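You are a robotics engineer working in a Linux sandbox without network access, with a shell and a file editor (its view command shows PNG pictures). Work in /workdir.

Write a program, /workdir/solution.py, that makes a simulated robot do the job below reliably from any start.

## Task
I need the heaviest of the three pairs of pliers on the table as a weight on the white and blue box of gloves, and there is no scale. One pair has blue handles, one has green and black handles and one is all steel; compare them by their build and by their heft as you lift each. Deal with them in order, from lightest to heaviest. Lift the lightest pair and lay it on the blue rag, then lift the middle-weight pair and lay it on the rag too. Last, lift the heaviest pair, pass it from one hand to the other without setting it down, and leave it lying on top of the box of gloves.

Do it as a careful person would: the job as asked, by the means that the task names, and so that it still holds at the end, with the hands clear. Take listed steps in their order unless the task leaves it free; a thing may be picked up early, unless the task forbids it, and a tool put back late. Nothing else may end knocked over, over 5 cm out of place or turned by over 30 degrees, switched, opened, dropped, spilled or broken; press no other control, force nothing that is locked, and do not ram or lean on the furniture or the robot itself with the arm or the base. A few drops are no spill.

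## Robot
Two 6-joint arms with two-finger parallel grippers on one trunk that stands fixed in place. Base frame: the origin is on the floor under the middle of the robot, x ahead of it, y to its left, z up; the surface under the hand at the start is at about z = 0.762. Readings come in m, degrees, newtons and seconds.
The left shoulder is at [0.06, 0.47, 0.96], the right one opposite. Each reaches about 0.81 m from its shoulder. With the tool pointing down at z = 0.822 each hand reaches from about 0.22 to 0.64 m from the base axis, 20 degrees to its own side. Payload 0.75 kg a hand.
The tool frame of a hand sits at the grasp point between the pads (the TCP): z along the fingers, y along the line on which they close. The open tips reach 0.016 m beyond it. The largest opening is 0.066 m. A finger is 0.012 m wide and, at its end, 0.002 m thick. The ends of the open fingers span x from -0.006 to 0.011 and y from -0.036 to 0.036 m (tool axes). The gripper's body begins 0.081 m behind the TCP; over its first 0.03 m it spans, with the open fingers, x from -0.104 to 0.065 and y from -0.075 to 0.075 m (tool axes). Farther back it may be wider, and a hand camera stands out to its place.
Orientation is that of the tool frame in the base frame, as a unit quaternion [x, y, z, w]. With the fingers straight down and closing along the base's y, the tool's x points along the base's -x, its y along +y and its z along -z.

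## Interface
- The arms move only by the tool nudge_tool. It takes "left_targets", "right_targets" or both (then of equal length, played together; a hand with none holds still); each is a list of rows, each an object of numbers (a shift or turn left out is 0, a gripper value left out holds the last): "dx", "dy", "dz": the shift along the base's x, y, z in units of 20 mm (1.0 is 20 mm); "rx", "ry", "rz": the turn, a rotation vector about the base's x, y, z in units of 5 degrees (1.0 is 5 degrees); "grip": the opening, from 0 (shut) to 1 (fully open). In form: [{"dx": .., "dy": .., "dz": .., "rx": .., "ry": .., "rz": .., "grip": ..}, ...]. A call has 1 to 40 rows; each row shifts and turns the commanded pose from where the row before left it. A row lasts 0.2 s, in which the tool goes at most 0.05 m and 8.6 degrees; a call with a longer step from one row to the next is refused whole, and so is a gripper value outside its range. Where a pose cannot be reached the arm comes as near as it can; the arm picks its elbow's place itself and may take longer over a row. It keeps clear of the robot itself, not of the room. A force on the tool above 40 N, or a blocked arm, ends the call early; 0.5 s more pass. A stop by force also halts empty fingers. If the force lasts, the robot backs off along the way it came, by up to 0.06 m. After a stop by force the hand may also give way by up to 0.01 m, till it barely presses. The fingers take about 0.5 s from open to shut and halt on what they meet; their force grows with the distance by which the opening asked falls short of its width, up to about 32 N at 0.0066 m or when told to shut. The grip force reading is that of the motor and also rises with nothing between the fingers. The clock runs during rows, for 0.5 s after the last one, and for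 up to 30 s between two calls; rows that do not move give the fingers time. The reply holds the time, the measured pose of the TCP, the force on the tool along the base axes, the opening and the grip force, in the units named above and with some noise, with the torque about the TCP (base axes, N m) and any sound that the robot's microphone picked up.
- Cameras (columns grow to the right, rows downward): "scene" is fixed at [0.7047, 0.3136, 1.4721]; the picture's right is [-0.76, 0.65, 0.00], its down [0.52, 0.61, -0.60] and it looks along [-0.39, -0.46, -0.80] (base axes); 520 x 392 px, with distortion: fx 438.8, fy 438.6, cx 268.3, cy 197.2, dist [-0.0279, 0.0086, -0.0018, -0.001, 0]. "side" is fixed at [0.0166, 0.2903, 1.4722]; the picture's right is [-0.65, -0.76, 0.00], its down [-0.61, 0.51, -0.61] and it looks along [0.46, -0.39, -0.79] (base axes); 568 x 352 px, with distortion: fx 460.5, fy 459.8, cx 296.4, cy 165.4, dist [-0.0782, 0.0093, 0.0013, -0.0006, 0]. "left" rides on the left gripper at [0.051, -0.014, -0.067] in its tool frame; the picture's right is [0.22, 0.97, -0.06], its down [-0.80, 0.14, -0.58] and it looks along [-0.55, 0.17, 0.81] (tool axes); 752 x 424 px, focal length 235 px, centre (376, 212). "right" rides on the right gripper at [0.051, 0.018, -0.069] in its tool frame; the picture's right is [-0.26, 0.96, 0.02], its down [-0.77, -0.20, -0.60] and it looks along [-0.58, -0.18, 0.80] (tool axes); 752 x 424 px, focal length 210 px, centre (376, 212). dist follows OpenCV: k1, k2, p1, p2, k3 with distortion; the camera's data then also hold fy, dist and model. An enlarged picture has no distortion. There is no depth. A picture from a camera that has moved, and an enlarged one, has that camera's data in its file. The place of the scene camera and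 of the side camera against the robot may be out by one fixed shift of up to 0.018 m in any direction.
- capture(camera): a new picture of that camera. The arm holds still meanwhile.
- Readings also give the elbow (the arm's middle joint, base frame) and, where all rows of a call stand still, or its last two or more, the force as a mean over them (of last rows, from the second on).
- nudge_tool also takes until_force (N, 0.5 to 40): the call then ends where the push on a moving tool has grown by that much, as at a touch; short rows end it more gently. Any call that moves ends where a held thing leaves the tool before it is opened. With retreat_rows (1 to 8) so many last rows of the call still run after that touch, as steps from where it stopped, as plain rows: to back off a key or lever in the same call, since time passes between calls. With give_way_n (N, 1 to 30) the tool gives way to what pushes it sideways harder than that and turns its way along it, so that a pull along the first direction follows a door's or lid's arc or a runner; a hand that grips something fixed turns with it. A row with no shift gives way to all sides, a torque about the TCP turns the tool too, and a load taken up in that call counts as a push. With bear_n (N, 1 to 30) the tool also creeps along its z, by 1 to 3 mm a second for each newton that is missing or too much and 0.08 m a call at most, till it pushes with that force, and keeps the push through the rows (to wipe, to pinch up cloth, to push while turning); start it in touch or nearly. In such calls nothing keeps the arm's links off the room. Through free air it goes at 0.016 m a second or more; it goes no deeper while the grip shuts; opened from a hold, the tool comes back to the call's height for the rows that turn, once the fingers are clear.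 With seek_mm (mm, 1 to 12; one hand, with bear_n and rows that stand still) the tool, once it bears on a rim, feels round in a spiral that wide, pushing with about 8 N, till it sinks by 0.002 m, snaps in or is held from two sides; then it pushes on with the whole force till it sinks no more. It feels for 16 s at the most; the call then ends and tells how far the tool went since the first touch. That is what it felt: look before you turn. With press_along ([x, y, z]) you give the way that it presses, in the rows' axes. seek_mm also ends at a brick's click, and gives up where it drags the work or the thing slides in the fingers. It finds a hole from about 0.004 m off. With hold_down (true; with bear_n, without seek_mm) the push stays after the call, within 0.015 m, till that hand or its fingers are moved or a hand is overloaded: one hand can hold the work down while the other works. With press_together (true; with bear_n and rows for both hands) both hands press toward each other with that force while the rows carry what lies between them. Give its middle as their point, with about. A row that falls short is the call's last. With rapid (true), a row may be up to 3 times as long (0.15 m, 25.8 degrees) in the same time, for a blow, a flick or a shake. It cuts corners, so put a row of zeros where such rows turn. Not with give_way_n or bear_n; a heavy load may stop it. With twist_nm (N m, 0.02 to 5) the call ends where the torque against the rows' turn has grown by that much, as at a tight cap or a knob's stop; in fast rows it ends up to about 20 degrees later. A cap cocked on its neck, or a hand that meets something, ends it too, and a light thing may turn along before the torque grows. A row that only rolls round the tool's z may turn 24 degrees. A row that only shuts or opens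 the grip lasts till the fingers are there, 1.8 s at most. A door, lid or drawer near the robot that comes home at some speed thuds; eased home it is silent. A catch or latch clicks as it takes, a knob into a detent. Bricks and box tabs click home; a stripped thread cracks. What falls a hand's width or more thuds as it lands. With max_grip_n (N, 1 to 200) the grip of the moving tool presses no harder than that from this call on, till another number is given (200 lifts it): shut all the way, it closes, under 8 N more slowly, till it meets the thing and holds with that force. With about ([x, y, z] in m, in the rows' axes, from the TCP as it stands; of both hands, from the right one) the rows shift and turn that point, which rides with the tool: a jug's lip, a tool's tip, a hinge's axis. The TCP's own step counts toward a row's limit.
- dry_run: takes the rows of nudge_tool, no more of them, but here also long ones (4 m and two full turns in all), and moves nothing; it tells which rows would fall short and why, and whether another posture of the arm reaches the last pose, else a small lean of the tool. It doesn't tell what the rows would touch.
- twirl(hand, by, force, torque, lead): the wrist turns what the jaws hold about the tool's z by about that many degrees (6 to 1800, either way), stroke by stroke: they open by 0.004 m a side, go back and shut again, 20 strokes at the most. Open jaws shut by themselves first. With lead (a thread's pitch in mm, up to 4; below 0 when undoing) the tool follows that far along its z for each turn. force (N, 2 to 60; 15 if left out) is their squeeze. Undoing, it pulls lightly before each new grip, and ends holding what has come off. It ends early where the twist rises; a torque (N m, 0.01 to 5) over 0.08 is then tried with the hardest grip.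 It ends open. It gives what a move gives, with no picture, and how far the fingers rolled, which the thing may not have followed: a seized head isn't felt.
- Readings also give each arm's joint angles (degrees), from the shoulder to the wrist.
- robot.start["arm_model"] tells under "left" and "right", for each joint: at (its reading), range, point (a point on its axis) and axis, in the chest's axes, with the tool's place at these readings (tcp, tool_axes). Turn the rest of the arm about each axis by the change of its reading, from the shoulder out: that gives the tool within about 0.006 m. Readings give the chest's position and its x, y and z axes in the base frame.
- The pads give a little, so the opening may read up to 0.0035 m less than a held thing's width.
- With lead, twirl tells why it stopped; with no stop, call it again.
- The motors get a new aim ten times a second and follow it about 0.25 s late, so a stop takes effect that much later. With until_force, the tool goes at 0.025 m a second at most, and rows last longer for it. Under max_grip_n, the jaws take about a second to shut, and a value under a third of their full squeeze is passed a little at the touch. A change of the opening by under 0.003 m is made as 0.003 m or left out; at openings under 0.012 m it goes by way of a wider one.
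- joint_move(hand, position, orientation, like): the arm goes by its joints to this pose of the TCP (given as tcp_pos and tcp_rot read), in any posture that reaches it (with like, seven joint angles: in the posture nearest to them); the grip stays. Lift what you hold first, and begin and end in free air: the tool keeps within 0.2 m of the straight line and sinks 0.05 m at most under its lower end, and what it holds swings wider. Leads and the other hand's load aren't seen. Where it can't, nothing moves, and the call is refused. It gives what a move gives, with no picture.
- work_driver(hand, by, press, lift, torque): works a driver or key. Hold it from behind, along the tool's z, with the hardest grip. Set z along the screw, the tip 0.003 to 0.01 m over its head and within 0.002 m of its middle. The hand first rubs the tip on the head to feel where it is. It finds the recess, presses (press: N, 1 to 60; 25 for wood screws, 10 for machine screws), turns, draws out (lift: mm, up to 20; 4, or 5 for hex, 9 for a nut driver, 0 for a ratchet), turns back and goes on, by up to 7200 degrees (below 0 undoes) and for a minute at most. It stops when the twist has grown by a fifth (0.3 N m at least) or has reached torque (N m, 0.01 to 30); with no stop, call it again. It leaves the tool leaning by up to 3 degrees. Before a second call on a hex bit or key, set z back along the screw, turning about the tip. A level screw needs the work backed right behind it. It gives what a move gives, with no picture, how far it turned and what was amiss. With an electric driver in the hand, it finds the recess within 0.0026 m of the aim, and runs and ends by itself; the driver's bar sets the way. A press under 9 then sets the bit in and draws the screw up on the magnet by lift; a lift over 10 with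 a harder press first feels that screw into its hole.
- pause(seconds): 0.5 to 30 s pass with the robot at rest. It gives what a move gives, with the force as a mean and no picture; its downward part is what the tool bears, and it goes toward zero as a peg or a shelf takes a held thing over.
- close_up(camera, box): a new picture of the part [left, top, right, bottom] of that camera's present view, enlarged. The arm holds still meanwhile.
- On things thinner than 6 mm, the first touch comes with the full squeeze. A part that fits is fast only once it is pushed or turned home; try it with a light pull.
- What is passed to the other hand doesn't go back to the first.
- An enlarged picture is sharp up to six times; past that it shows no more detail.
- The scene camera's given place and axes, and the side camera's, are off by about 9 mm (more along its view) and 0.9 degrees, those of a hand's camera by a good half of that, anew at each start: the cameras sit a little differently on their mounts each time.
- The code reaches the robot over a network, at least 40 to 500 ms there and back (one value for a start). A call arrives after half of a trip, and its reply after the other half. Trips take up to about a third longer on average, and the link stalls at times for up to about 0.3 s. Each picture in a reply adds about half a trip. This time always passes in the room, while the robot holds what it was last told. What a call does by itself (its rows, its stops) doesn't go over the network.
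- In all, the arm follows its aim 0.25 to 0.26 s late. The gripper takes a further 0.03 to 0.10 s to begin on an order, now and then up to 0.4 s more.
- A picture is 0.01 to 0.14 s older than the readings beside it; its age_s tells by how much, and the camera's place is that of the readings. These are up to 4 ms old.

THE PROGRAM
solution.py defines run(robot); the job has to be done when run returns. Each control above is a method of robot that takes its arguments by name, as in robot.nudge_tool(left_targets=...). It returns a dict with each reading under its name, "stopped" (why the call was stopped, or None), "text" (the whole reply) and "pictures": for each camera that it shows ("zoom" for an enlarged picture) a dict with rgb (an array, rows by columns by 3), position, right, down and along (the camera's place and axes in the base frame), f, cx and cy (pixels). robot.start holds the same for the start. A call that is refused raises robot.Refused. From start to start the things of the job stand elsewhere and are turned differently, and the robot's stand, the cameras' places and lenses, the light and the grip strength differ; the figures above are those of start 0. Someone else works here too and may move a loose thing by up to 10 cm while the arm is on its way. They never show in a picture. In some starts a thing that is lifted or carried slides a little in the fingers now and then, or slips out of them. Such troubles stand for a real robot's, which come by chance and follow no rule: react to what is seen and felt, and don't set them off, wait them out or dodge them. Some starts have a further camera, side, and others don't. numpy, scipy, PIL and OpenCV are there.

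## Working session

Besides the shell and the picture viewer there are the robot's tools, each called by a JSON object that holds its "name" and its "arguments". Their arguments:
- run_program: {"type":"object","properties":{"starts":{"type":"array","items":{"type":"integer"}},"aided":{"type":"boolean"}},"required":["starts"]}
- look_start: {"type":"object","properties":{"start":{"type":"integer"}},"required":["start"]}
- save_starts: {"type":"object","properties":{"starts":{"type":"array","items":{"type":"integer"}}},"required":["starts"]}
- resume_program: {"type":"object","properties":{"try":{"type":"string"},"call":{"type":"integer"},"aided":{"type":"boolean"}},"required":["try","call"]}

Start 0 reads:
t: 0.0
left_tcp_pos: [0.3209, 0.1492, 1.0434]
left_tcp_rot: [0.0, 1.0, 0.004, -0.004]
left_wrist_force: [-0.1, -0.3, -0.3]
left_wrist_torque: [-0.05, -0.04, -0.01]
left_gripper_width: 0.066
left_gripper_force: 0.1
left_joint angles: [50.8, 11.1, 0.0, 78.9, 0.1, 90.8, 50.7]
left_elbow: [0.133, 0.38, 1.243]
right_tcp_pos: [0.3353, -0.1149, 1.039]
right_tcp_rot: [0.0, 1.0, -0.005, -0.004]
right_wrist_force: [-0.2, 0.3, -0.2]
right_wrist_torque: [0.04, -0.01, 0.02]
right_gripper_width: 0.066
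right_gripper_force: 0.0
right_joint angles: [52.2, 18.6, 0.0, 68.9, 0.0, 93.3, 52.2]
right_elbow: [0.153, -0.35, 1.225]
chest position: [-0.0001, 0.0001, 0.9601]
chest axes: [[1.0, 0.0, 0.0], [0.0, 1.0, 0.0], [0.0, 0.0, 1.0]]
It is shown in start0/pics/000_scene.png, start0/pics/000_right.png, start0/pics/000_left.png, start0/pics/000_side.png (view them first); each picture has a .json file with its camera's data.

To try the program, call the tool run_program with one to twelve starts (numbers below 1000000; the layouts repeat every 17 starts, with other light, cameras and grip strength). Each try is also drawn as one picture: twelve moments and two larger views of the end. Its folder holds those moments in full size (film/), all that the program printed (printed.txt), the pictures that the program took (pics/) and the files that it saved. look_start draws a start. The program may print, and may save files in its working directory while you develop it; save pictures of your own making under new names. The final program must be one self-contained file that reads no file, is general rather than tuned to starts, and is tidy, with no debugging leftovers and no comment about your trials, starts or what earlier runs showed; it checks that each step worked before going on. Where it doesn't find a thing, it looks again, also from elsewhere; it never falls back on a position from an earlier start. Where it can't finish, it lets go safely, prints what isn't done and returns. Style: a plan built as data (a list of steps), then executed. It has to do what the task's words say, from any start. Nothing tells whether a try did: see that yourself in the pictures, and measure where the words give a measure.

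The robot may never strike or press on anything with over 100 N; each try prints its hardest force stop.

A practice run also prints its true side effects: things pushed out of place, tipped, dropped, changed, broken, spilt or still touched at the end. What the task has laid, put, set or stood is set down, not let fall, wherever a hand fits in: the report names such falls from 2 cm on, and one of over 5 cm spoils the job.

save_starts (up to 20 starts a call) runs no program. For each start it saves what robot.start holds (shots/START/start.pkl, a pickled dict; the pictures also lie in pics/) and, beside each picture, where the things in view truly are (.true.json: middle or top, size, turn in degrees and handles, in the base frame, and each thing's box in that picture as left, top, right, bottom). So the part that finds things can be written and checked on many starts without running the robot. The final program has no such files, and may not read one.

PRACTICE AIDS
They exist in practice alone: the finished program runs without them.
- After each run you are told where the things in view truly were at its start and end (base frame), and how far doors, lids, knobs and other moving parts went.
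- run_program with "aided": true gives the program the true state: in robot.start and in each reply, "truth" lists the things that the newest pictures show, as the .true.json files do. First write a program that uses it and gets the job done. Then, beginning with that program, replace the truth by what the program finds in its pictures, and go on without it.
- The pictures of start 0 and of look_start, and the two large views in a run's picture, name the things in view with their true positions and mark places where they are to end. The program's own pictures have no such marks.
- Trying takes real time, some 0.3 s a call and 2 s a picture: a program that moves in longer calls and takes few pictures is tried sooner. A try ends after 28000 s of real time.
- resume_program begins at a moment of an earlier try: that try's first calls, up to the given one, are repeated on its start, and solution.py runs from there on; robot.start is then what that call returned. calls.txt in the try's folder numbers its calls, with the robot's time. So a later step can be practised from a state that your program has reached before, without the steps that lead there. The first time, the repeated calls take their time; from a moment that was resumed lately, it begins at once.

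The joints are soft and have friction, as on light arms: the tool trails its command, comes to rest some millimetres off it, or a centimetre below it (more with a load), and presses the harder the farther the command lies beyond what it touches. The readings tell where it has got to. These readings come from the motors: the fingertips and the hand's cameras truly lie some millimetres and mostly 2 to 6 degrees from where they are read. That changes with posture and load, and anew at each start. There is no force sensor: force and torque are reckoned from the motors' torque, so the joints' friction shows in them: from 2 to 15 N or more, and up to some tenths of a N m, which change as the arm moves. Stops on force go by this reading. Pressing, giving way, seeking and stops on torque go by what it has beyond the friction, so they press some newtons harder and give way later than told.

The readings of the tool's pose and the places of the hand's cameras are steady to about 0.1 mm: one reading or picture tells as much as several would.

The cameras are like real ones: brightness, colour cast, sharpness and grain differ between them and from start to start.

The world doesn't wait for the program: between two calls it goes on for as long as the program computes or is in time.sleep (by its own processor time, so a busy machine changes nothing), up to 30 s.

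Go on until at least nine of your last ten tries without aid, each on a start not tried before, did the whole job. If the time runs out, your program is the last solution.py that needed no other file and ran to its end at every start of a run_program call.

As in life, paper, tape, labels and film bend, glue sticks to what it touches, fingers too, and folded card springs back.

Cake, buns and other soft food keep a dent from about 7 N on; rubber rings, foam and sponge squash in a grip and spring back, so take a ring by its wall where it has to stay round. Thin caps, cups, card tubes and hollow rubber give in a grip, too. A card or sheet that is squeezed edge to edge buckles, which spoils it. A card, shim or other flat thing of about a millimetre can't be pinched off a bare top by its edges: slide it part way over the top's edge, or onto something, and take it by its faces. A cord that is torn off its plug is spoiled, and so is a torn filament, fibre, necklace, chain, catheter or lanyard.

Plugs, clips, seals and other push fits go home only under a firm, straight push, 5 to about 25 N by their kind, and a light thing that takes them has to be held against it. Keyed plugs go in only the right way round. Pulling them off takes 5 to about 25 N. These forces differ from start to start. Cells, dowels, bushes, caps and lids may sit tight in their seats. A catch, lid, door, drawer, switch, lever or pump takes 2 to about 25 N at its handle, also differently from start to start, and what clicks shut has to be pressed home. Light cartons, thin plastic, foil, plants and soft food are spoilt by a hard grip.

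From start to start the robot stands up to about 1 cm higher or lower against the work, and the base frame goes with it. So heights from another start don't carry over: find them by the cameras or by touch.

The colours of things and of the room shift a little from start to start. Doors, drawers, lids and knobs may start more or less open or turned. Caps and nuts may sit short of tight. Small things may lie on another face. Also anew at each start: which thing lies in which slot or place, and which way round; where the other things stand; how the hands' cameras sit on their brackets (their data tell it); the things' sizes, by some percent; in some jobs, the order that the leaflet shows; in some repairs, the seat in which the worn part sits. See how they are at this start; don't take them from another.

```bash
cd /workdir; ls -laR . | head -50; cat start0/pics/*.json; nproc; free -g; python3 -V; python3 -c "import cv2, scipy, numpy; print(cv2.__version__, scipy.__version__, numpy.__version__)"; pip list 2>/dev/null
```

```text
.:
total 16
drwxr-xr-x  4 agent agent 4096 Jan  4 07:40 .
drwxr-xr-x 22 root  root  4096 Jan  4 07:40 ..
drwxr-xr-x  2 agent agent 4096 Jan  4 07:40 pics
drwxr-xr-x  3 agent agent 4096 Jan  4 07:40 start0

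./pics:
total 8
drwxr-xr-x 2 agent agent 4096 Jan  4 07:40 .
drwxr-xr-x 4 agent agent 4096 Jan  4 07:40 ..

./start0:
total 12
drwxr-xr-x 3 agent agent 4096 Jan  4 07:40 .
drwxr-xr-x 4 agent agent 4096 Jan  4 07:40 ..
drwxr-xr-x 2 agent agent 4096 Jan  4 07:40 pics

./start0/pics:
total 1588
drwxr-xr-x 2 agent agent   4096 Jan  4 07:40 .
drwxr-xr-x 3 agent agent   4096 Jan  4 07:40 ..
-rw-r--r-- 1 agent agent    198 Jan  1  1970 000_left.json
-rw-r--r-- 1 agent agent 449263 Jan  1  1970 000_left.png
-rw-r--r-- 1 agent agent    197 Jan  1  1970 000_right.json
-rw-r--r-- 1 agent agent 509378 Jan  1  1970 000_right.png
-rw-r--r-- 1 agent agent    276 Jan  1  1970 000_scene.json
-rw-r--r-- 1 agent agent 323539 Jan  1  1970 000_scene.png
-rw-r--r-- 1 agent agent    277 Jan  1  1970 000_side.json
-rw-r--r-- 1 agent agent 313554 Jan  1  1970 000_side.png
{"position": [0.2706, 0.1349, 1.1099], "right": [-0.2153, 0.9742, 0.0675], "down": [0.8087, 0.1391, 0.5716], "along": [0.5474, 0.1777, -0.8177], "f": 235.4, "cx": 376.0, "cy": 212.0, "age_s": 0.103}{"position": [0.2849, -0.0968, 1.109], "right": [0.2631, 0.9642, -0.0333], "down": [0.7762, -0.191, 0.601], "along": [0.5731, -0.184, -0.7986], "f": 210.3, "cx": 376.0, "cy": 212.0, "age_s": 0.102}{"position": [0.7047, 0.3136, 1.4721], "right": [-0.7574, 0.653, 0.0], "down": [0.5218, 0.6053, -0.6011], "along": [-0.3925, -0.4553, -0.7992], "f": 438.8, "cx": 268.3, "cy": 197.2, "fy": 438.6, "dist": [-0.0279, 0.0086, -0.0018, -0.001, 0], "model": "radial", "age_s": 0.081}{"position": [0.0166, 0.2903, 1.4722], "right": [-0.6459, -0.7634, 0.0], "down": [-0.6067, 0.5133, -0.607], "along": [0.4634, -0.3921, -0.7947], "f": 460.5, "cx": 296.4, "cy": 165.4, "fy": 459.8, "dist": [-0.0782, 0.0093, 0.0013, -0.0006, 0], "model": "radial", "age_s":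 0.082}2
               total        used        free      shared  buff/cache   available
Mem:               3           0           3           0           0           3
Swap:              0           0           0
Python 3.13.15
4.12.0 1.16.1 2.3.5
```

View /workdir/start0/pics/000_scene.png

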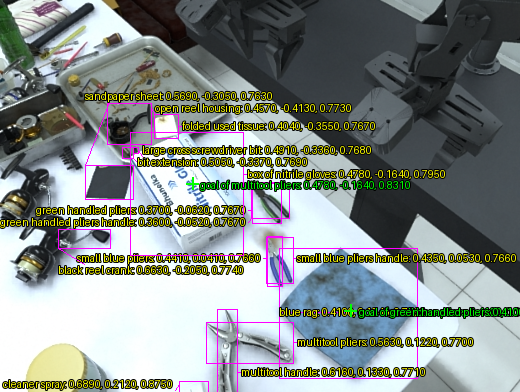

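View /workdir/start0/pics/000_side.png

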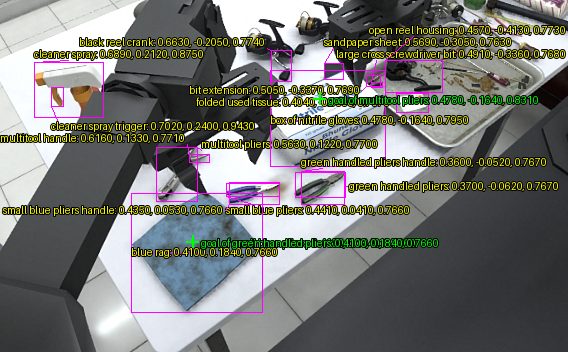

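View /workdir/start0/pics/000_left.png

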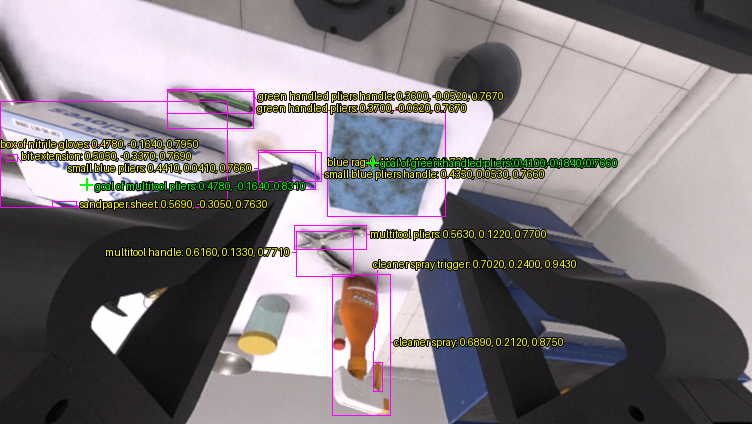

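View /workdir/start0/pics/000_right.png

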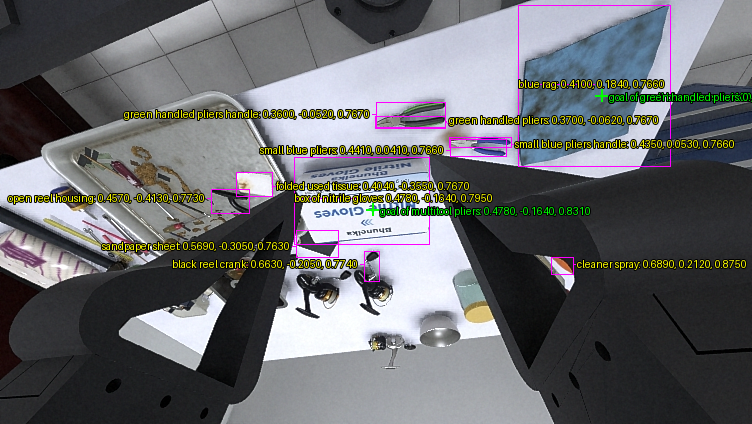

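{"name": "save_starts", "arguments": {"starts": [0,1,2,3,4,5,6,7,8,9,10,11,12,13,14,15,16]}}

```text
shots/0: start.pkl, pics/000_scene.true.json, pics/000_right.true.json, pics/000_left.true.json, pics/000_side.true.json
shots/1: start.pkl, pics/000_scene.true.json, pics/000_right.true.json, pics/000_left.true.json, pics/000_side.true.json
shots/2: start.pkl, pics/000_scene.true.json, pics/000_right.true.json, pics/000_left.true.json, pics/000_side.true.json
shots/3: start.pkl, pics/000_scene.true.json, pics/000_right.true.json, pics/000_left.true.json, pics/000_side.true.json
shots/4: start.pkl, pics/000_scene.true.json, pics/000_right.true.json, pics/000_left.true.json, pics/000_side.true.json
shots/5: start.pkl, pics/000_scene.true.json, pics/000_right.true.json, pics/000_left.true.json, pics/000_side.true.json
shots/6: start.pkl, pics/000_scene.true.json, pics/000_right.true.json, pics/000_left.true.json, pics/000_side.true.json
shots/7: start.pkl, pics/000_scene.true.json, pics/000_right.true.json, pics/000_left.true.json, pics/000_side.true.json
shots/8: start.pkl, pics/000_scene.true.json, pics/000_right.true.json, pics/000_left.true.json, pics/000_side.true.json
shots/9: start.pkl, pics/000_scene.true.json, pics/000_right.true.json, pics/000_left.true.json, pics/000_side.true.json
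shots/10: start.pkl, pics/000_scene.true.json, pics/000_right.true.json, pics/000_left.true.json, pics/000_side.true.json
shots/11: start.pkl, pics/000_scene.true.json, pics/000_right.true.json, pics/000_left.true.json, pics/000_side.true.json
shots/12: start.pkl, pics/000_scene.true.json, pics/000_right.true.json, pics/000_left.true.json, pics/000_side.true.json
shots/13: start.pkl, pics/000_scene.true.json, pics/000_right.true.json, pics/000_left.true.json, pics/000_side.true.json
shots/14: start.pkl, pics/000_scene.true.json, pics/000_right.true.json, pics/000_left.true.json, pics/000_side.true.json
shots/15: start.pkl, pics/000_scene.true.json, pics/000_right.true.json, pics/000_left.true.json, pics/000_side.true.json
shots/16: start.pkl, pics/000_scene.true.json, pics/000_right.true.json, pics/000_left.true.json, pics/000_side.true.json
```

```bash
cd /workdir; ls -R shots/0; cat shots/0/pics/000_scene.true.json; python3 -c "
import pickle
s=pickle.load(open('shots/0/start.pkl','rb'))
for k,v in s.items():
    if k=='pictures':
        for c,p in v.items(): print(c,{a:(b if a!='rgb' else b.shape) for a,b in p.items()})
    else: print(k,':',v)
"
```

```text
shots/0:
pics
start.pkl

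shots/0/pics:
000_left.json
000_left.png
000_left.true.json
000_right.json
000_right.png
000_right.true.json
000_scene.json
000_scene.png
000_scene.true.json
000_side.json
000_side.png
000_side.true.json
{"time_s": 0.0, "things": [{"name": "small blue pliers", "centre": [0.441, 0.041, 0.766], "size": [0.099, 0.02, 0.008], "yaw": 69.0, "tilt": 1, "foot_top_z": [0.761, 0.771], "box": [267, 236, 282, 286]}, {"name": "blue rag", "centre": [0.41, 0.184, 0.766], "corners": [[0.493, 0.113, 0.769], [0.479, 0.269, 0.766], [0.322, 0.257, 0.765], [0.337, 0.101, 0.766]], "top_z": 0.769, "own_corners": [[0.322, 0.257, 0.765], [0.337, 0.101, 0.766], [0.493, 0.113, 0.769], [0.479, 0.269, 0.766]], "lies_open": 1.0, "box": [279, 248, 417, 378]}, {"name": "green handled pliers", "centre": [0.37, -0.062, 0.767], "size": [0.107, 0.023, 0.01], "yaw": 84.0, "tilt": 1, "foot_top_z": [0.761, 0.773], "box": [252, 182, 281, 223]}, {"name": "multitool pliers", "centre": [0.563, 0.122, 0.77], "size": [0.113, 0.097, 0.016], "yaw": 77.0, "tilt": 0, "foot_top_z": [0.762, 0.778], "box": [206, 322, 293, 363]}, {"name": "box of nitrile gloves", "centre": [0.478, -0.164, 0.795], "size": [0.215, 0.122, 0.066], "yaw": -97.0, "tilt": 0, "foot_top_z": [0.762, 0.828], "box": [130, 132, 243, 255]}, {"name": "green handled pliers handle", "centre": [0.36, -0.052, 0.767], "moves": "turns", "axis": [0.0, -0.02, 1.0], "pivot": [0.364, -0.083, 0.767], "now": 0.0, "shut_open": [0.0, 32.0], "box": [251, 183, 289, 218]}, {"name": "small blue pliers handle", "centre": [0.435, 0.053, 0.766], "moves": "turns", "axis": [-0.01, -0.02, 1.0], "pivot": [0.43, 0.024, 0.766], "now": 0.0, "shut_open": [0.0, 32.0], "box": [266, 237, 293, 283]}, {"name": "folded used tissue", "centre": [0.404, -0.355, 0.767], "corners": [[0.437, -0.342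, 0.766], [0.395, -0.323, 0.765], [0.373, -0.372, 0.765], [0.411, -0.391, 0.768]], "top_z": 0.775, "own_corners": [[0.398, -0.322, 0.765], [0.395, -0.323, 0.765], [0.395, -0.323, 0.766], [0.398, -0.323, 0.766]], "lies_open": 0.29, "box": [154, 114, 178, 138]}, {"name": "large cross screwdriver bit", "centre": [0.491, -0.336, 0.768], "size": [0.006, 0.007, 0.025], "yaw": -176.0, "tilt": 90, "foot_top_z": [0.764, 0.771], "box": [133, 147, 138, 153]}, {"name": "bit extension", "centre": [0.505, -0.337, 0.769], "size": [0.01, 0.01, 0.037], "yaw": -89.0, "tilt": 86, "foot_top_z": [0.763, 0.775], "box": [122, 147, 133, 158]}, {"name": "multitool handle", "centre": [0.616, 0.133, 0.771], "moves": "turns", "axis": [0.0, 0.0, 1.0], "pivot": [0.58, 0.099, 0.771], "now": 0.0, "shut_open": [42.0, 0.0], "box": [217, 309, 237, 401]}, {"name": "cleaner spray trigger", "centre": [0.702, 0.24, 0.943], "handles": [[0.705, 0.246, 0.937]], "moves": "turns", "axis": [-0.91, 0.4, 0.0], "pivot": [0.7, 0.236, 0.965], "now": -0.0, "shut_open": [0.0, 20.0]}, {"name": "sandpaper sheet", "centre": [0.569, -0.305, 0.763], "corners": [[0.626, -0.301, 0.763], [0.569, -0.248, 0.763], [0.513, -0.309, 0.763], [0.57, -0.362, 0.763]], "top_z": 0.763, "own_corners": [[0.569, -0.248, 0.763], [0.513, -0.309, 0.763], [0.57, -0.362, 0.763], [0.626, -0.301, 0.763]], "lies_open": 1.0, "box": [85, 165, 133, 199]}, {"name": "open reel housing", "centre": [0.457, -0.413, 0.773], "size": [0.107, 0.093, 0.017], "yaw": -117.0, "tilt": 0, "foot_top_z": [0.764, 0.782], "box": [107, 103, 151, 144]}, {"name": "cleaner spray", "centre": [0.689, 0.212, 0.875], "size": [0.099, 0.052, 0.225], "yaw": -114.0, "tilt": 0, "foot_top_z": [0.762, 0.987], "box": [179, 381, 208, 401]}, {"name": "black reel crank", "centre": [0.663, -0.205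, 0.774], "handles": [[0.644, -0.2, 0.769]], "moves": "turns", "axis": [-0.42, 0.9, -0.08], "pivot": [0.71, -0.236, 0.785], "now": 0.0, "shut_open": [0.0, 360.0], "box": [58, 229, 110, 248]}]}stopped : None
text : t: 0.0
left_tcp_pos: [0.3209, 0.1492, 1.0434]
left_tcp_rot: [0.0, 1.0, 0.004, -0.004]
left_wrist_force: [-0.1, -0.3, -0.3]
left_wrist_torque: [-0.05, -0.04, -0.01]
left_gripper_width: 0.066
left_gripper_force: 0.1
left_joint angles: [50.8, 11.1, 0.0, 78.9, 0.1, 90.8, 50.7]
left_elbow: [0.133, 0.38, 1.243]
right_tcp_pos: [0.3353, -0.1149, 1.039]
right_tcp_rot: [0.0, 1.0, -0.005, -0.004]
right_wrist_force: [-0.2, 0.3, -0.2]
right_wrist_torque: [0.04, -0.01, 0.02]
right_gripper_width: 0.066
right_gripper_force: 0.0
right_joint angles: [52.2, 18.6, 0.0, 68.9, 0.0, 93.3, 52.2]
right_elbow: [0.153, -0.35, 1.225]
chest position: [-0.0001, 0.0001, 0.9601]
chest axes: [[1.0, 0.0, 0.0], [0.0, 1.0, 0.0], [0.0, 0.0, 1.0]]
t : 0.0
left_tcp_pos : [0.3209, 0.1492, 1.0434]
left_tcp_rot : [0.0, 1.0, 0.004, -0.004]
left_wrist_force : [-0.1, -0.3, -0.3]
left_wrist_torque : [-0.05, -0.04, -0.01]
left_gripper_width : 0.066
left_gripper_force : 0.1
left_joint angles : [50.8, 11.1, 0.0, 78.9, 0.1, 90.8, 50.7]
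left_elbow : [0.133, 0.38, 1.243]
right_tcp_pos : [0.3353, -0.1149, 1.039]
right_tcp_rot : [0.0, 1.0, -0.005, -0.004]
right_wrist_force : [-0.2, 0.3, -0.2]
right_wrist_torque : [0.04, -0.01, 0.02]
right_gripper_width : 0.066
right_gripper_force : 0.0
right_joint angles : [52.2, 18.6, 0.0, 68.9, 0.0, 93.3, 52.2]
right_elbow : [0.153, -0.35, 1.225]
chest position : [-0.0001, 0.0001, 0.9601]
chest axes : [[1.0, 0.0, 0.0], [0.0, 1.0, 0.0], [0.0, 0.0, 1.0]]
scene {'position': array([0.7047, 0.3136, 1.4721]), 'right': array([-0.7574,  0.653 ,  0.    ]), 'down': array([ 0.5218,  0.6053, -0.6011]), 'along': array([-0.3925, -0.4553, -0.7992]), 'f': 438.8, 'cx': 268.3, 'cy': 197.2, 'fy': 438.6, 'dist': array([-0.0279,  0.0086, -0.0018, -0.001 ,  0.    ]), 'model': 'radial', 'age_s': 0.081, 'rgb': (392, 520, 3)}
right {'position': array([ 0.2849, -0.0968,  1.109 ]), 'right': array([ 0.2631,  0.9642, -0.0333]), 'down': array([ 0.7762, -0.191 ,  0.601 ]), 'along': array([ 0.5731, -0.184 , -0.7986]), 'f': 210.3, 'cx': 376.0, 'cy': 212.0, 'age_s': 0.102, 'rgb': (424, 752, 3)}
left {'position': array([0.2706, 0.1349, 1.1099]), 'right': array([-0.2153,  0.9742,  0.0675]), 'down': array([0.8087, 0.1391, 0.5716]), 'along': array([ 0.5474,  0.1777, -0.8177]), 'f': 235.4, 'cx': 376.0, 'cy': 212.0, 'age_s': 0.103, 'rgb': (424, 752, 3)}
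side {'position': array([0.0166, 0.2903, 1.4722]), 'right': array([-0.6459, -0.7634,  0.    ]), 'down': array([-0.6067,  0.5133, -0.607 ]), 'along': array([ 0.4634, -0.3921, -0.7947]), 'f': 460.5, 'cx': 296.4, 'cy': 165.4, 'fy': 459.8, 'dist': array([-0.0782,  0.0093,  0.0013, -0.0006,  0.    ]), 'model': 'radial', 'age_s': 0.082, 'rgb': (352, 568, 3)}
arm_model : {'left': {'at': [50.8, 11.06, 0.0, 78.92, 0.13, 90.76, 50.71], 'range': [[-175.0, 175.0], [-104.0, 70.0], [0.0, 0.0], [2.0, 178.0], [-175.0, 175.0], [-105.0, 126.0], [-175.0, 175.0]], 'point': [[0.06, 0.47, -0.048], [0.06, 0.47, 0.0], [0.06, 0.47, 0.0], [0.1333, 0.3801, 0.283], [0.2597, 0.2251, 0.2831], [0.3229, 0.1476, 0.2831], [0.3219, 0.1485, 0.1784]], 'axis': [[0.0, 0.0, -1.0], [0.7749, 0.632, 0.0], [0.0, 0.0, 0.0], [0.7749, 0.632, 0.0], [-0.632, 0.7749, -0.0003], [0.7749, 0.632, -0.0023], [0.01, -0.0085, 0.9999]], 'slides': [False, False, False, False, False, False, False], 'tcp': [0.321, 0.1493, 0.0834], 'tool_axes': [[-1.0, 0.0008, 0.0092], [0.0008, 1.0, 0.0085], [-0.0092, 0.0085, -0.9999]]}, 'right': {'at': [52.24, 18.6, 0.0, 68.85, -0.03, 93.27, 52.15], 'range': [[-175.0, 175.0], [-104.0, 70.0], [0.0, 0.0], [2.0, 178.0], [-175.0, 175.0], [-105.0, 126.0], [-175.0, 175.0]], 'point': [[0.06, -0.47, -0.0481], [0.06, -0.47, 0.0], [0.06, -0.47, 0.0], [0.1531, -0.3497, 0.2653], [0.2755, -0.1918, 0.2742], [0.3366, -0.1128, 0.2787], [0.3359, -0.1139, 0.174]], 'axis': [[0.0, 0.0, 1.0], [-0.7906, 0.6123, 0.0], [0.0, 0.0, 0.0], [-0.7906, 0.6123, 0.0], [0.6117, 0.7898, 0.0445], [-0.7906, 0.6123, -0.0005], [-0.0073, -0.0102, -0.9999]], 'slides': [False, False, False, False, False, False, False], 'tcp': [0.3353, -0.1148, 0.079], 'tool_axes': [[-1.0, -0.0007, 0.0065], [-0.0008, 0.9999, -0.0102], [-0.0065, -0.0102, -0.9999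]]}}
```

{"name": "look_start", "arguments": {"start": 1}}

```text
t: 0.0
left_tcp_pos: [0.3314, 0.124, 0.9822]
left_tcp_rot: [0.001, 1.0, 0.005, -0.004]
left_wrist_force: [0.2, -0.3, -0.1]
left_wrist_torque: [0.07, -0.01, 0.02]
left_gripper_width: 0.066
left_gripper_force: 0.0
left_joint angles: [51.9, 17.3, 0.0, 81.6, 0.0, 81.9, 51.7]
left_elbow: [0.1501, 0.355, 1.229]
right_tcp_pos: [0.3682, -0.1994, 1.0138]
right_tcp_rot: [0.0, 1.0, -0.005, -0.004]
right_wrist_force: [-0.5, 0.2, 0.0]
right_wrist_torque: [0.0, -0.01, 0.03]
right_gripper_width: 0.066
right_gripper_force: 0.0
right_joint angles: [41.4, 10.7, 0.0, 85.1, -0.1, 85.0, 41.3]
right_elbow: [0.1461, -0.3941, 1.2439]
chest position: [-0.0, -0.0, 0.9599]
chest axes: [[1.0, 0.0, 0.0], [0.0, 1.0, 0.0], [0.0, 0.0, 1.0]]
pictures: runs/002_start1/pics/000_scene.png, runs/002_start1/pics/000_right.png, runs/002_start1/pics/000_left.png, runs/002_start1/pics/000_side.png
```

```bash
cd /workdir; cat > summ.py <<'E'
import json,glob,pickle,sys,os
import numpy as np
for s in sorted(int(x) for x in os.listdir('shots')):
    T={}
    for f in glob.glob(f'shots/{s}/pics/*.true.json'):
        for t in json.load(open(f))['things']: T[t['name']]=t
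    st=pickle.load(open(f'shots/{s}/start.pkl','rb'))
    print('==',s,list(st['pictures']), st['left_tcp_pos'],st['right_tcp_pos'])
    for c in ('scene','side'):
        if c in st['pictures']:
            p=st['pictures'][c]; print('   ',c,p['position'],p['along'],p['f'],p['rgb'].shape)
    print('    f',[(st['pictures'][c]['f'],st['pictures'][c]['rgb'].shape) for c in ('left','right')])
    for n in ['small blue pliers','green handled pliers','multitool pliers','box of nitrile gloves','blue rag','cleaner spray']:
        t=T.get(n)
        if t: print('   ',n,t['centre'],t.get('size'),t.get('yaw'),t.get('tilt'),t.get('foot_top_z'),t.get('corners',''))
    print('   ',[ (n,T[n]['now']) for n in T if 'handle' in n and 'now' in T[n]])
E
python3 summ.py
```

```text
== 0 ['scene', 'right', 'left', 'side'] [0.3209, 0.1492, 1.0434] [0.3353, -0.1149, 1.039]
    scene [0.7047 0.3136 1.4721] [-0.3925 -0.4553 -0.7992] 438.8 (392, 520, 3)
    side [0.0166 0.2903 1.4722] [ 0.4634 -0.3921 -0.7947] 460.5 (352, 568, 3)
    f [(235.4, (424, 752, 3)), (210.3, (424, 752, 3))]
    small blue pliers [0.441, 0.041, 0.766] [0.099, 0.02, 0.008] 69.0 1 [0.761, 0.771] 
    green handled pliers [0.37, -0.062, 0.767] [0.107, 0.023, 0.01] 84.0 1 [0.761, 0.773] 
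    multitool pliers [0.563, 0.122, 0.77] [0.113, 0.097, 0.016] 77.0 0 [0.762, 0.778] 
    box of nitrile gloves [0.478, -0.164, 0.795] [0.215, 0.122, 0.066] -97.0 0 [0.762, 0.828] 
    blue rag [0.41, 0.184, 0.766] None None None None [[0.493, 0.113, 0.769], [0.479, 0.269, 0.766], [0.322, 0.257, 0.765], [0.337, 0.101, 0.766]]
    cleaner spray [0.689, 0.212, 0.875] [0.099, 0.052, 0.225] -114.0 0 [0.762, 0.987] 
    [('green handled pliers handle', 0.0), ('small blue pliers handle', 0.0), ('multitool handle', 0.0)]
== 1 ['scene', 'right', 'left', 'side'] [0.3314, 0.124, 0.9822] [0.3682, -0.1994, 1.0138]
    scene [0.9142 0.1769 1.3526] [-0.7143 -0.2974 -0.6335] 439.2 (392, 520, 3)
    side [ 0.5596 -0.6259  1.3529] [-0.2775  0.7308 -0.6237] 439.2 (352, 568, 3)
    f [(243.4, (424, 752, 3)), (262.6, (424, 752, 3))]
    small blue pliers [0.386, -0.019, 0.769] [0.099, 0.02, 0.008] -10.0 1 [0.764, 0.774] 
    green handled pliers [0.284, -0.061, 0.77] [0.107, 0.023, 0.01] 88.0 1 [0.764, 0.776] 
    multitool pliers [0.564, 0.022, 0.773] [0.113, 0.097, 0.016] 139.0 0 [0.765, 0.781] 
    box of nitrile gloves [0.441, -0.192, 0.798] [0.215, 0.122, 0.066] 174.0 0 [0.765, 0.831] 
    blue rag [0.394, 0.148, 0.768] None None None None [[0.472, 0.072, 0.771], [0.469, 0.229, 0.769], [0.311, 0.228, 0.768], [0.316, 0.07, 0.768]]
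    [('small blue pliers handle', 0.0), ('green handled pliers handle', 0.0), ('multitool handle', 0.0)]
== 2 ['scene', 'right', 'left', 'side'] [0.4317, 0.3103, 0.9883] [0.3374, -0.1074, 1.0065]
    scene [-0.1882  0.4662  1.3524] [ 0.6502 -0.5562 -0.5175] 496.0 (392, 520, 3)
    side [ 0.4051 -0.89    1.5412] [-0.0244  0.8295 -0.5579] 438.1 (352, 568, 3)
    f [(223.5, (424, 752, 3)), (247.3, (424, 752, 3))]
    small blue pliers [0.402, 0.109, 0.77] [0.099, 0.02, 0.008] 3.0 1 [0.765, 0.775] 
    green handled pliers [0.291, -0.053, 0.771] [0.107, 0.023, 0.01] 91.0 1 [0.765, 0.777] 
    multitool pliers [0.517, 0.126, 0.774] [0.113, 0.097, 0.016] 24.0 0 [0.766, 0.782] 
    box of nitrile gloves [0.457, -0.108, 0.799] [0.215, 0.122, 0.066] -1.0 0 [0.766, 0.832] 
    blue rag [0.352, 0.212, 0.769] None None None None [[0.442, 0.151, 0.772], [0.411, 0.305, 0.769], [0.256, 0.276, 0.769], [0.288, 0.121, 0.769]]
    cleaner spray [0.608, 0.259, 0.878] [0.099, 0.052, 0.225] -104.0 0 [0.766, 0.991] 
    [('green handled pliers handle', 0.0), ('small blue pliers handle', 0.0), ('multitool handle', 0.0)]
== 3 ['scene', 'right', 'left', 'side'] [0.4276, 0.248, 0.9777] [0.3385, -0.1033, 0.9767]
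    scene [ 0.8759 -0.3287  1.4288] [-0.5708  0.3848 -0.7253] 412.4 (392, 520, 3)
    side [0.9472 0.3308 1.3466] [-0.6449 -0.4429 -0.6228] 433.8 (352, 568, 3)
    f [(267.0, (424, 752, 3)), (257.9, (424, 752, 3))]
    small blue pliers [0.438, -0.034, 0.759] [0.099, 0.02, 0.008] 85.0 1 [0.754, 0.764] 
    green handled pliers [0.398, 0.027, 0.76] [0.107, 0.023, 0.01] 82.0 1 [0.754, 0.766] 
    multitool pliers [0.619, 0.088, 0.763] [0.113, 0.097, 0.016] 118.0 0 [0.755, 0.771] 
    box of nitrile gloves [0.49, -0.177, 0.788] [0.215, 0.122, 0.066] -171.0 0 [0.755, 0.821] 
    blue rag [0.441, 0.181, 0.759] None None None None [[0.519, 0.104, 0.762], [0.516, 0.261, 0.759], [0.358, 0.26, 0.758], [0.362, 0.102, 0.759]]
    cleaner spray [0.655, 0.236, 0.868] [0.099, 0.052, 0.225] -143.0 0 [0.755, 0.98] 
    [('small blue pliers handle', 0.0), ('green handled pliers handle', 0.0), ('multitool handle', 0.0)]
== 4 ['scene', 'right', 'left', 'side'] [0.3136, 0.1652, 1.0641] [0.3367, -0.1094, 1.0071]
    scene [-0.0135  0.3054  1.5002] [ 0.3856 -0.4362 -0.813 ] 496.8 (392, 520, 3)
    side [ 0.8964 -0.0938  1.3796] [-0.7395  0.0677 -0.6697] 396.5 (352, 568, 3)
    f [(254.9, (424, 752, 3)), (244.3, (424, 752, 3))]
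    small blue pliers [0.386, 0.004, 0.764] [0.099, 0.02, 0.008] 78.0 1 [0.759, 0.769] 
    green handled pliers [0.273, -0.017, 0.765] [0.107, 0.023, 0.01] 83.0 1 [0.759, 0.771] 
    multitool pliers [0.525, 0.092, 0.768] [0.113, 0.097, 0.016] 2.0 0 [0.76, 0.776] 
    box of nitrile gloves [0.41, -0.177, 0.793] [0.215, 0.122, 0.066] -91.0 0 [0.76, 0.826] 
    blue rag [0.371, 0.169, 0.763] None None None None [[0.453, 0.097, 0.766], [0.442, 0.253, 0.763], [0.285, 0.244, 0.763], [0.297, 0.087, 0.763]]
    cleaner spray [0.609, 0.208, 0.872] [0.099, 0.052, 0.225] -121.0 0 [0.76, 0.985] 
    [('green handled pliers handle', 0.0), ('small blue pliers handle', 0.0), ('multitool handle', 0.0)]
== 5 ['scene', 'right', 'left', 'side'] [0.3693, 0.2796, 1.0251] [0.3514, -0.0429, 0.964]
    scene [0.7057 0.0071 1.5288] [-0.5448  0.1106 -0.8312] 421.3 (392, 520, 3)
    side [-0.0154  0.3803  1.5292] [ 0.3799 -0.428  -0.8201] 433.8 (352, 568, 3)
    f [(254.6, (424, 752, 3)), (214.8, (424, 752, 3))]
    small blue pliers [0.335, 0.073, 0.769] [0.099, 0.02, 0.008] -163.0 1 [0.764, 0.774] 
    green handled pliers [0.264, 0.118, 0.77] [0.107, 0.023, 0.01] -172.0 1 [0.764, 0.776] 
    multitool pliers [0.455, 0.1, 0.773] [0.113, 0.097, 0.016] 107.0 0 [0.765, 0.781] 
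    box of nitrile gloves [0.368, -0.088, 0.798] [0.215, 0.122, 0.066] 20.0 0 [0.765, 0.831] 
    blue rag [0.332, 0.274, 0.768] None None None None [[0.422, 0.212, 0.771], [0.393, 0.366, 0.768], [0.238, 0.339, 0.768], [0.267, 0.184, 0.768]]
    cleaner spray [0.629, 0.377, 0.877] [0.099, 0.052, 0.225] -158.0 0 [0.765, 0.99] 
    [('small blue pliers handle', 0.0), ('green handled pliers handle', 0.0), ('multitool handle', 0.0)]
== 6 ['scene', 'right', 'left', 'side'] [0.3482, 0.2319, 1.0336] [0.3309, -0.126, 1.0102]
    scene [ 1.0275 -0.0783  1.3463] [-0.7668  0.114  -0.6317] 458.3 (392, 520, 3)
    side [0.6422 0.3941 1.5243] [-0.3093 -0.4636 -0.8303] 438.1 (352, 568, 3)
    f [(265.8, (424, 752, 3)), (263.4, (424, 752, 3))]
    small blue pliers [0.402, 0.061, 0.767] [0.099, 0.02, 0.008] -152.0 1 [0.762, 0.772] 
    green handled pliers [0.442, -0.014, 0.768] [0.107, 0.023, 0.01] 5.0 1 [0.762, 0.774] 
    multitool pliers [0.626, 0.097, 0.771] [0.113, 0.097, 0.016] -167.0 0 [0.763, 0.779] 
    box of nitrile gloves [0.517, -0.139, 0.796] [0.215, 0.122, 0.066] 168.0 0 [0.763, 0.829] 
    blue rag [0.46, 0.218, 0.766] None None None None [[0.538, 0.144, 0.768], [0.533, 0.3, 0.766], [0.375, 0.294, 0.766], [0.384, 0.137, 0.766]]
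    [('green handled pliers handle', 0.0), ('small blue pliers handle', 0.0), ('multitool handle', 0.0)]
== 7 ['scene', 'right', 'left', 'side'] [0.4033, 0.2524, 0.9988] [0.345, -0.0745, 0.9685]
    scene [ 0.9829 -0.0717  1.3292] [-0.78    0.1134 -0.6155] 443.4 (392, 520, 3)
    side [ 0.7844 -0.5546  1.7646] [-0.3673  0.4922 -0.7892] 460.5 (352, 568, 3)
    f [(229.3, (424, 752, 3)), (213.7, (424, 752, 3))]
    small blue pliers [0.411, 0.028, 0.765] [0.099, 0.02, 0.008] -72.0 1 [0.76, 0.77] 
    green handled pliers [0.302, 0.012, 0.766] [0.107, 0.023, 0.01] 61.0 1 [0.76, 0.772] 
    multitool pliers [0.601, 0.126, 0.769] [0.113, 0.097, 0.016] 86.0 0 [0.761, 0.777] 
    box of nitrile gloves [0.415, -0.148, 0.794] [0.215, 0.122, 0.066] -174.0 0 [0.761, 0.827] 
    blue rag [0.405, 0.192, 0.764] None None None None [[0.486, 0.119, 0.767], [0.476, 0.276, 0.765], [0.319, 0.268, 0.764], [0.33, 0.111, 0.764]]
    cleaner spray [0.62, 0.254, 0.873] [0.099, 0.052, 0.225] -96.0 0 [0.761, 0.986] 
    [('green handled pliers handle', 0.0), ('small blue pliers handle', 0.0), ('multitool handle', 0.0)]
== 8 ['scene', 'right', 'left', 'side'] [0.3216, 0.1497, 1.0641] [0.3438, -0.0845, 1.0131]
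    scene [0.6863 0.4948 1.3761] [-0.4438 -0.6283 -0.6389] 489.8 (392, 520, 3)
    side [ 0.9541 -0.121   1.3752] [-0.7267  0.1587 -0.6684] 375.2 (352, 568, 3)
    f [(240.7, (424, 752, 3)), (256.2, (424, 752, 3))]
    small blue pliers [0.422, 0.063, 0.769] [0.099, 0.02, 0.008] -110.0 1 [0.764, 0.774] 
    green handled pliers [0.309, 0.05, 0.77] [0.107, 0.023, 0.01] 45.0 1 [0.764, 0.776] 
    multitool pliers [0.589, -0.005, 0.773] [0.113, 0.097, 0.016] 105.0 0 [0.765, 0.781] 
    box of nitrile gloves [0.361, -0.13, 0.798] [0.215, 0.122, 0.066] 35.0 0 [0.765, 0.831] 
    blue rag [0.402, 0.216, 0.768] None None None None [[0.486, 0.146, 0.771], [0.47, 0.302, 0.769], [0.313, 0.288, 0.768], [0.33, 0.132, 0.768]]
    [('green handled pliers handle', 0.0), ('small blue pliers handle', 0.0), ('multitool handle', 0.0)]
== 9 ['scene', 'right', 'left', 'side'] [0.3822, 0.1697, 0.9808] [0.3445, -0.0796, 0.9935]
    scene [0.3271 0.6187 1.3048] [ 0.0247 -0.8307 -0.5562] 492.3 (392, 520, 3)
    side [ 0.773  -0.3735  1.4352] [-0.4743  0.4632 -0.7486] 354.7 (352, 568, 3)
    f [(226.8, (424, 752, 3)), (215.6, (424, 752, 3))]
    small blue pliers [0.392, 0.038, 0.759] [0.099, 0.02, 0.008] 76.0 1 [0.754, 0.764] 
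    green handled pliers [0.334, 0.025, 0.76] [0.107, 0.023, 0.01] -109.0 1 [0.754, 0.766] 
    multitool pliers [0.58, 0.104, 0.764] [0.113, 0.097, 0.016] 122.0 0 [0.756, 0.772] 
    box of nitrile gloves [0.501, -0.142, 0.789] [0.215, 0.122, 0.066] -2.0 0 [0.756, 0.822] 
    blue rag [0.408, 0.185, 0.759] None None None None [[0.495, 0.119, 0.762], [0.47, 0.274, 0.759], [0.315, 0.252, 0.759], [0.34, 0.096, 0.759]]
    cleaner spray [0.616, 0.245, 0.868] [0.099, 0.052, 0.225] -143.0 0 [0.756, 0.98] 
    [('green handled pliers handle', 0.0), ('small blue pliers handle', 0.0), ('multitool handle', 0.0)]
== 10 ['scene', 'right', 'left', 'side'] [0.2863, -0.0385, 0.9371] [0.2781, -0.3864, 0.9616]
    scene [0.6277 0.4948 1.7022] [-0.2385 -0.661  -0.7115] 491.8 (392, 520, 3)
    side [1.0707 0.1107 1.7017] [-0.6154 -0.3037 -0.7274] 469.8 (352, 568, 3)
    f [(237.0, (424, 752, 3)), (227.6, (424, 752, 3))]
    small blue pliers [0.423, -0.232, 0.763] [0.099, 0.02, 0.008] -27.0 1 [0.758, 0.768] 
    green handled pliers [0.347, -0.278, 0.764] [0.107, 0.023, 0.01] -95.0 1 [0.758, 0.77] 
    multitool pliers [0.593, -0.257, 0.767] [0.113, 0.097, 0.016] 75.0 0 [0.759, 0.775] 
    box of nitrile gloves [0.471, -0.393, 0.792] [0.215, 0.122, 0.066] 178.0 0 [0.759, 0.825] 
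    blue rag [0.433, -0.113, 0.762] None None None None [[0.509, -0.191, 0.765], [0.509, -0.034, 0.763], [0.352, -0.031, 0.762], [0.352, -0.189, 0.762]]
    [('green handled pliers handle', 0.0), ('small blue pliers handle', 0.0), ('multitool handle', 0.0)]
== 11 ['scene', 'right', 'left', 'side'] [0.3609, 0.2111, 1.0033] [0.381, -0.1718, 0.9873]
    scene [ 0.7981 -0.4756  1.3174] [-0.5626  0.5777 -0.5914] 474.6 (392, 520, 3)
    side [0.866  0.3839 1.3183] [-0.6326 -0.5326 -0.5622] 447.0 (352, 568, 3)
    f [(252.0, (424, 752, 3)), (248.6, (424, 752, 3))]
    small blue pliers [0.415, 0.0, 0.768] [0.099, 0.02, 0.008] 78.0 1 [0.764, 0.773] 
    green handled pliers [0.464, 0.035, 0.769] [0.107, 0.023, 0.01] 82.0 1 [0.763, 0.775] 
    multitool pliers [0.575, 0.044, 0.773] [0.113, 0.097, 0.016] 108.0 0 [0.765, 0.781] 
    box of nitrile gloves [0.426, -0.155, 0.798] [0.215, 0.122, 0.066] 165.0 0 [0.765, 0.831] 
    blue rag [0.44, 0.2, 0.768] None None None None [[0.519, 0.123, 0.771], [0.514, 0.28, 0.768], [0.357, 0.278, 0.768], [0.362, 0.121, 0.768]]
    [('small blue pliers handle', 0.0), ('green handled pliers handle', 0.0)]
== 12 ['scene', 'right', 'left', 'side'] [0.338, 0.1056, 1.0125] [0.2732, -0.0972, 1.0602]
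    scene [ 0.9363 -0.4856  1.3049] [-0.6508  0.5287 -0.5449] 506.8 (392, 520, 3)
    side [ 0.2376 -0.6994  1.3059] [ 0.2179  0.8304 -0.5128] 469.8 (352, 568, 3)
    f [(221.0, (424, 752, 3)), (245.3, (424, 752, 3))]
    small blue pliers [0.469, -0.038, 0.76] [0.099, 0.02, 0.008] 0.0 1 [0.755, 0.765] 
    green handled pliers [0.47, -0.003, 0.761] [0.107, 0.023, 0.01] 9.0 1 [0.755, 0.767] 
    multitool pliers [0.606, 0.056, 0.764] [0.113, 0.097, 0.016] 152.0 0 [0.756, 0.772] 
    box of nitrile gloves [0.436, -0.194, 0.789] [0.215, 0.122, 0.066] 149.0 0 [0.756, 0.822] 
    blue rag [0.44, 0.158, 0.759] None None None None [[0.522, 0.085, 0.762], [0.511, 0.241, 0.76], [0.354, 0.233, 0.759], [0.365, 0.076, 0.759]]
    cleaner spray [0.65, 0.227, 0.869] [0.099, 0.052, 0.225] -94.0 0 [0.756, 0.981] 
    [('green handled pliers handle', 0.0), ('small blue pliers handle', 0.0), ('multitool handle', 0.0)]
== 13 ['scene', 'right', 'left', 'side'] [0.3117, 0.4579, 0.9696] [0.2894, 0.0084, 0.9391]
    scene [0.5819 0.7073 1.4911] [-0.2151 -0.656  -0.7235] 466.0 (392, 520, 3)
    side [9.1790e-01 1.3000e-03 1.4896e+00] [-0.61    0.1757 -0.7727] 387.4 (352, 568, 3)
    f [(231.4, (424, 752, 3)), (263.9, (424, 752, 3))]
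    small blue pliers [0.463, 0.265, 0.765] [0.099, 0.02, 0.008] -147.0 1 [0.76, 0.77] 
    green handled pliers [0.359, 0.225, 0.766] [0.107, 0.023, 0.01] 109.0 1 [0.76, 0.772] 
    multitool pliers [0.582, 0.303, 0.769] [0.113, 0.097, 0.016] 37.0 0 [0.761, 0.777] 
    box of nitrile gloves [0.525, 0.027, 0.794] [0.215, 0.122, 0.066] 23.0 0 [0.761, 0.827] 
    blue rag [0.42, 0.381, 0.764] None None None None [[0.506, 0.314, 0.767], [0.485, 0.469, 0.764], [0.328, 0.45, 0.764], [0.351, 0.295, 0.764]]
    cleaner spray [0.599, 0.463, 0.873] [0.099, 0.052, 0.225] -142.0 0 [0.761, 0.986] 
    [('green handled pliers handle', 0.0), ('small blue pliers handle', 0.0)]
== 14 ['scene', 'right', 'left', 'side'] [0.2679, 0.1126, 1.0675] [0.3425, -0.0895, 1.0]
    scene [0.8904 0.2159 1.3415] [-0.7075 -0.3092 -0.6355] 432.5 (392, 520, 3)
    side [0.337  0.869  1.5434] [-0.0017 -0.7967 -0.6044] 447.0 (352, 568, 3)
    f [(213.5, (424, 752, 3)), (240.6, (424, 752, 3))]
    small blue pliers [0.423, 0.01, 0.766] [0.099, 0.02, 0.008] -93.0 1 [0.761, 0.771] 
    green handled pliers [0.317, 0.021, 0.766] [0.107, 0.023, 0.01] -12.0 1 [0.76, 0.772] 
    multitool pliers [0.561, 0.086, 0.77] [0.113, 0.097, 0.016] -92.0 0 [0.762, 0.778] 
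    box of nitrile gloves [0.39, -0.145, 0.795] [0.215, 0.122, 0.066] -3.0 0 [0.762, 0.828] 
    blue rag [0.407, 0.173, 0.765] None None None None [[0.485, 0.097, 0.768], [0.481, 0.254, 0.765], [0.323, 0.252, 0.765], [0.329, 0.094, 0.765]]
    [('green handled pliers handle', 0.0), ('small blue pliers handle', 0.0), ('multitool handle', 0.0)]
== 15 ['scene', 'right', 'left', 'side'] [0.3777, 0.1798, 0.9748] [0.3757, -0.1823, 1.0089]
    scene [0.8228 0.3466 1.349 ] [-0.61   -0.4899 -0.6228] 484.3 (392, 520, 3)
    side [ 1.0335 -0.4089  1.701 ] [-0.5992  0.3229 -0.7326] 433.8 (352, 568, 3)
    f [(250.1, (424, 752, 3)), (262.4, (424, 752, 3))]
    small blue pliers [0.422, 0.034, 0.761] [0.099, 0.02, 0.008] -95.0 1 [0.756, 0.766] 
    green handled pliers [0.345, 0.007, 0.762] [0.107, 0.023, 0.01] -42.0 1 [0.756, 0.768] 
    multitool pliers [0.545, 0.062, 0.765] [0.113, 0.097, 0.016] -180.0 0 [0.757, 0.773] 
    box of nitrile gloves [0.436, -0.167, 0.79] [0.215, 0.122, 0.066] 139.0 0 [0.757, 0.823] 
    blue rag [0.39, 0.182, 0.76] None None None None [[0.47, 0.108, 0.763], [0.462, 0.265, 0.76], [0.305, 0.259, 0.76], [0.314, 0.102, 0.76]]
    cleaner spray [0.609, 0.269, 0.869] [0.099, 0.052, 0.225] -153.0 0 [0.757, 0.982] 
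    [('multitool handle', 0.0), ('small blue pliers handle', 0.0), ('green handled pliers handle', 0.0)]
== 16 ['scene', 'right', 'left', 'side'] [0.3676, 0.3463, 0.998] [0.3525, -0.0297, 0.9886]
    scene [-0.064   0.3756  1.4984] [ 0.5208 -0.403  -0.7526] 516.9 (392, 520, 3)
    side [ 0.7607 -0.0157  1.4966] [-0.5707  0.1456 -0.8082] 394.3 (352, 568, 3)
    f [(240.0, (424, 752, 3)), (240.2, (424, 752, 3))]
    small blue pliers [0.318, 0.136, 0.761] [0.099, 0.02, 0.008] -168.0 1 [0.756, 0.766] 
    green handled pliers [0.311, 0.073, 0.762] [0.107, 0.023, 0.01] -29.0 1 [0.756, 0.768] 
    multitool pliers [0.485, 0.135, 0.765] [0.113, 0.097, 0.016] -3.0 0 [0.757, 0.773] 
    box of nitrile gloves [0.402, -0.064, 0.79] [0.215, 0.122, 0.066] 1.0 0 [0.757, 0.823] 
    blue rag [0.371, 0.265, 0.76] None None None None [[0.462, 0.205, 0.763], [0.429, 0.358, 0.761], [0.275, 0.327, 0.76], [0.309, 0.173, 0.761]]
    cleaner spray [0.605, 0.336, 0.87] [0.099, 0.052, 0.225] -112.0 0 [0.757, 0.982] 
    [('green handled pliers handle', 0.0), ('small blue pliers handle', 0.0), ('multitool handle', 0.0)]
```

```bash
cd /workdir; mkdir -p v; cat > mont.py <<'E'
import sys,cv2,numpy as np
def mont(files,cols,w=None,out='v/m.png',labels=None):
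    ims=[cv2.imread(f) if isinstance(f,str) else f for f in files]
    if w: ims=[cv2.resize(i,(w,int(i.shape[0]*w/i.shape[1])),interpolation=cv2.INTER_AREA if w<i.shape[1] else cv2.INTER_CUBIC) for i in ims]
    H=max(i.shape[0] for i in ims);W=max(i.shape[1] for i in ims)
    rows=(len(ims)+cols-1)//cols
    M=np.zeros((rows*H,cols*W,3),np.uint8)
    for k,i in enumerate(ims):
        i=i.copy()
        if labels: cv2.putText(i,str(labels[k]),(4,16),0,0.55,(0,0,255),2)
        M[k//cols*H:k//cols*H+i.shape[0],k%cols*W:k%cols*W+i.shape[1]]=i
    cv2.imwrite(out,M)
if __name__=='__main__':
    out=sys.argv[1];cols=int(sys.argv[2]);w=int(sys.argv[3]);fs=sys.argv[4:]
    mont(fs,cols,w or None,out,[f[-26:] for f in fs])
E
python3 mont.py v/a.png 3 0 shots/{0,1,2,3,4,5,6,7,8}/pics/000_scene.png;python3 mont.py v/b.png 3 0 shots/{9,10,11,12,13,14,15,16}/pics/000_scene.png
```

```text
(no output)
```

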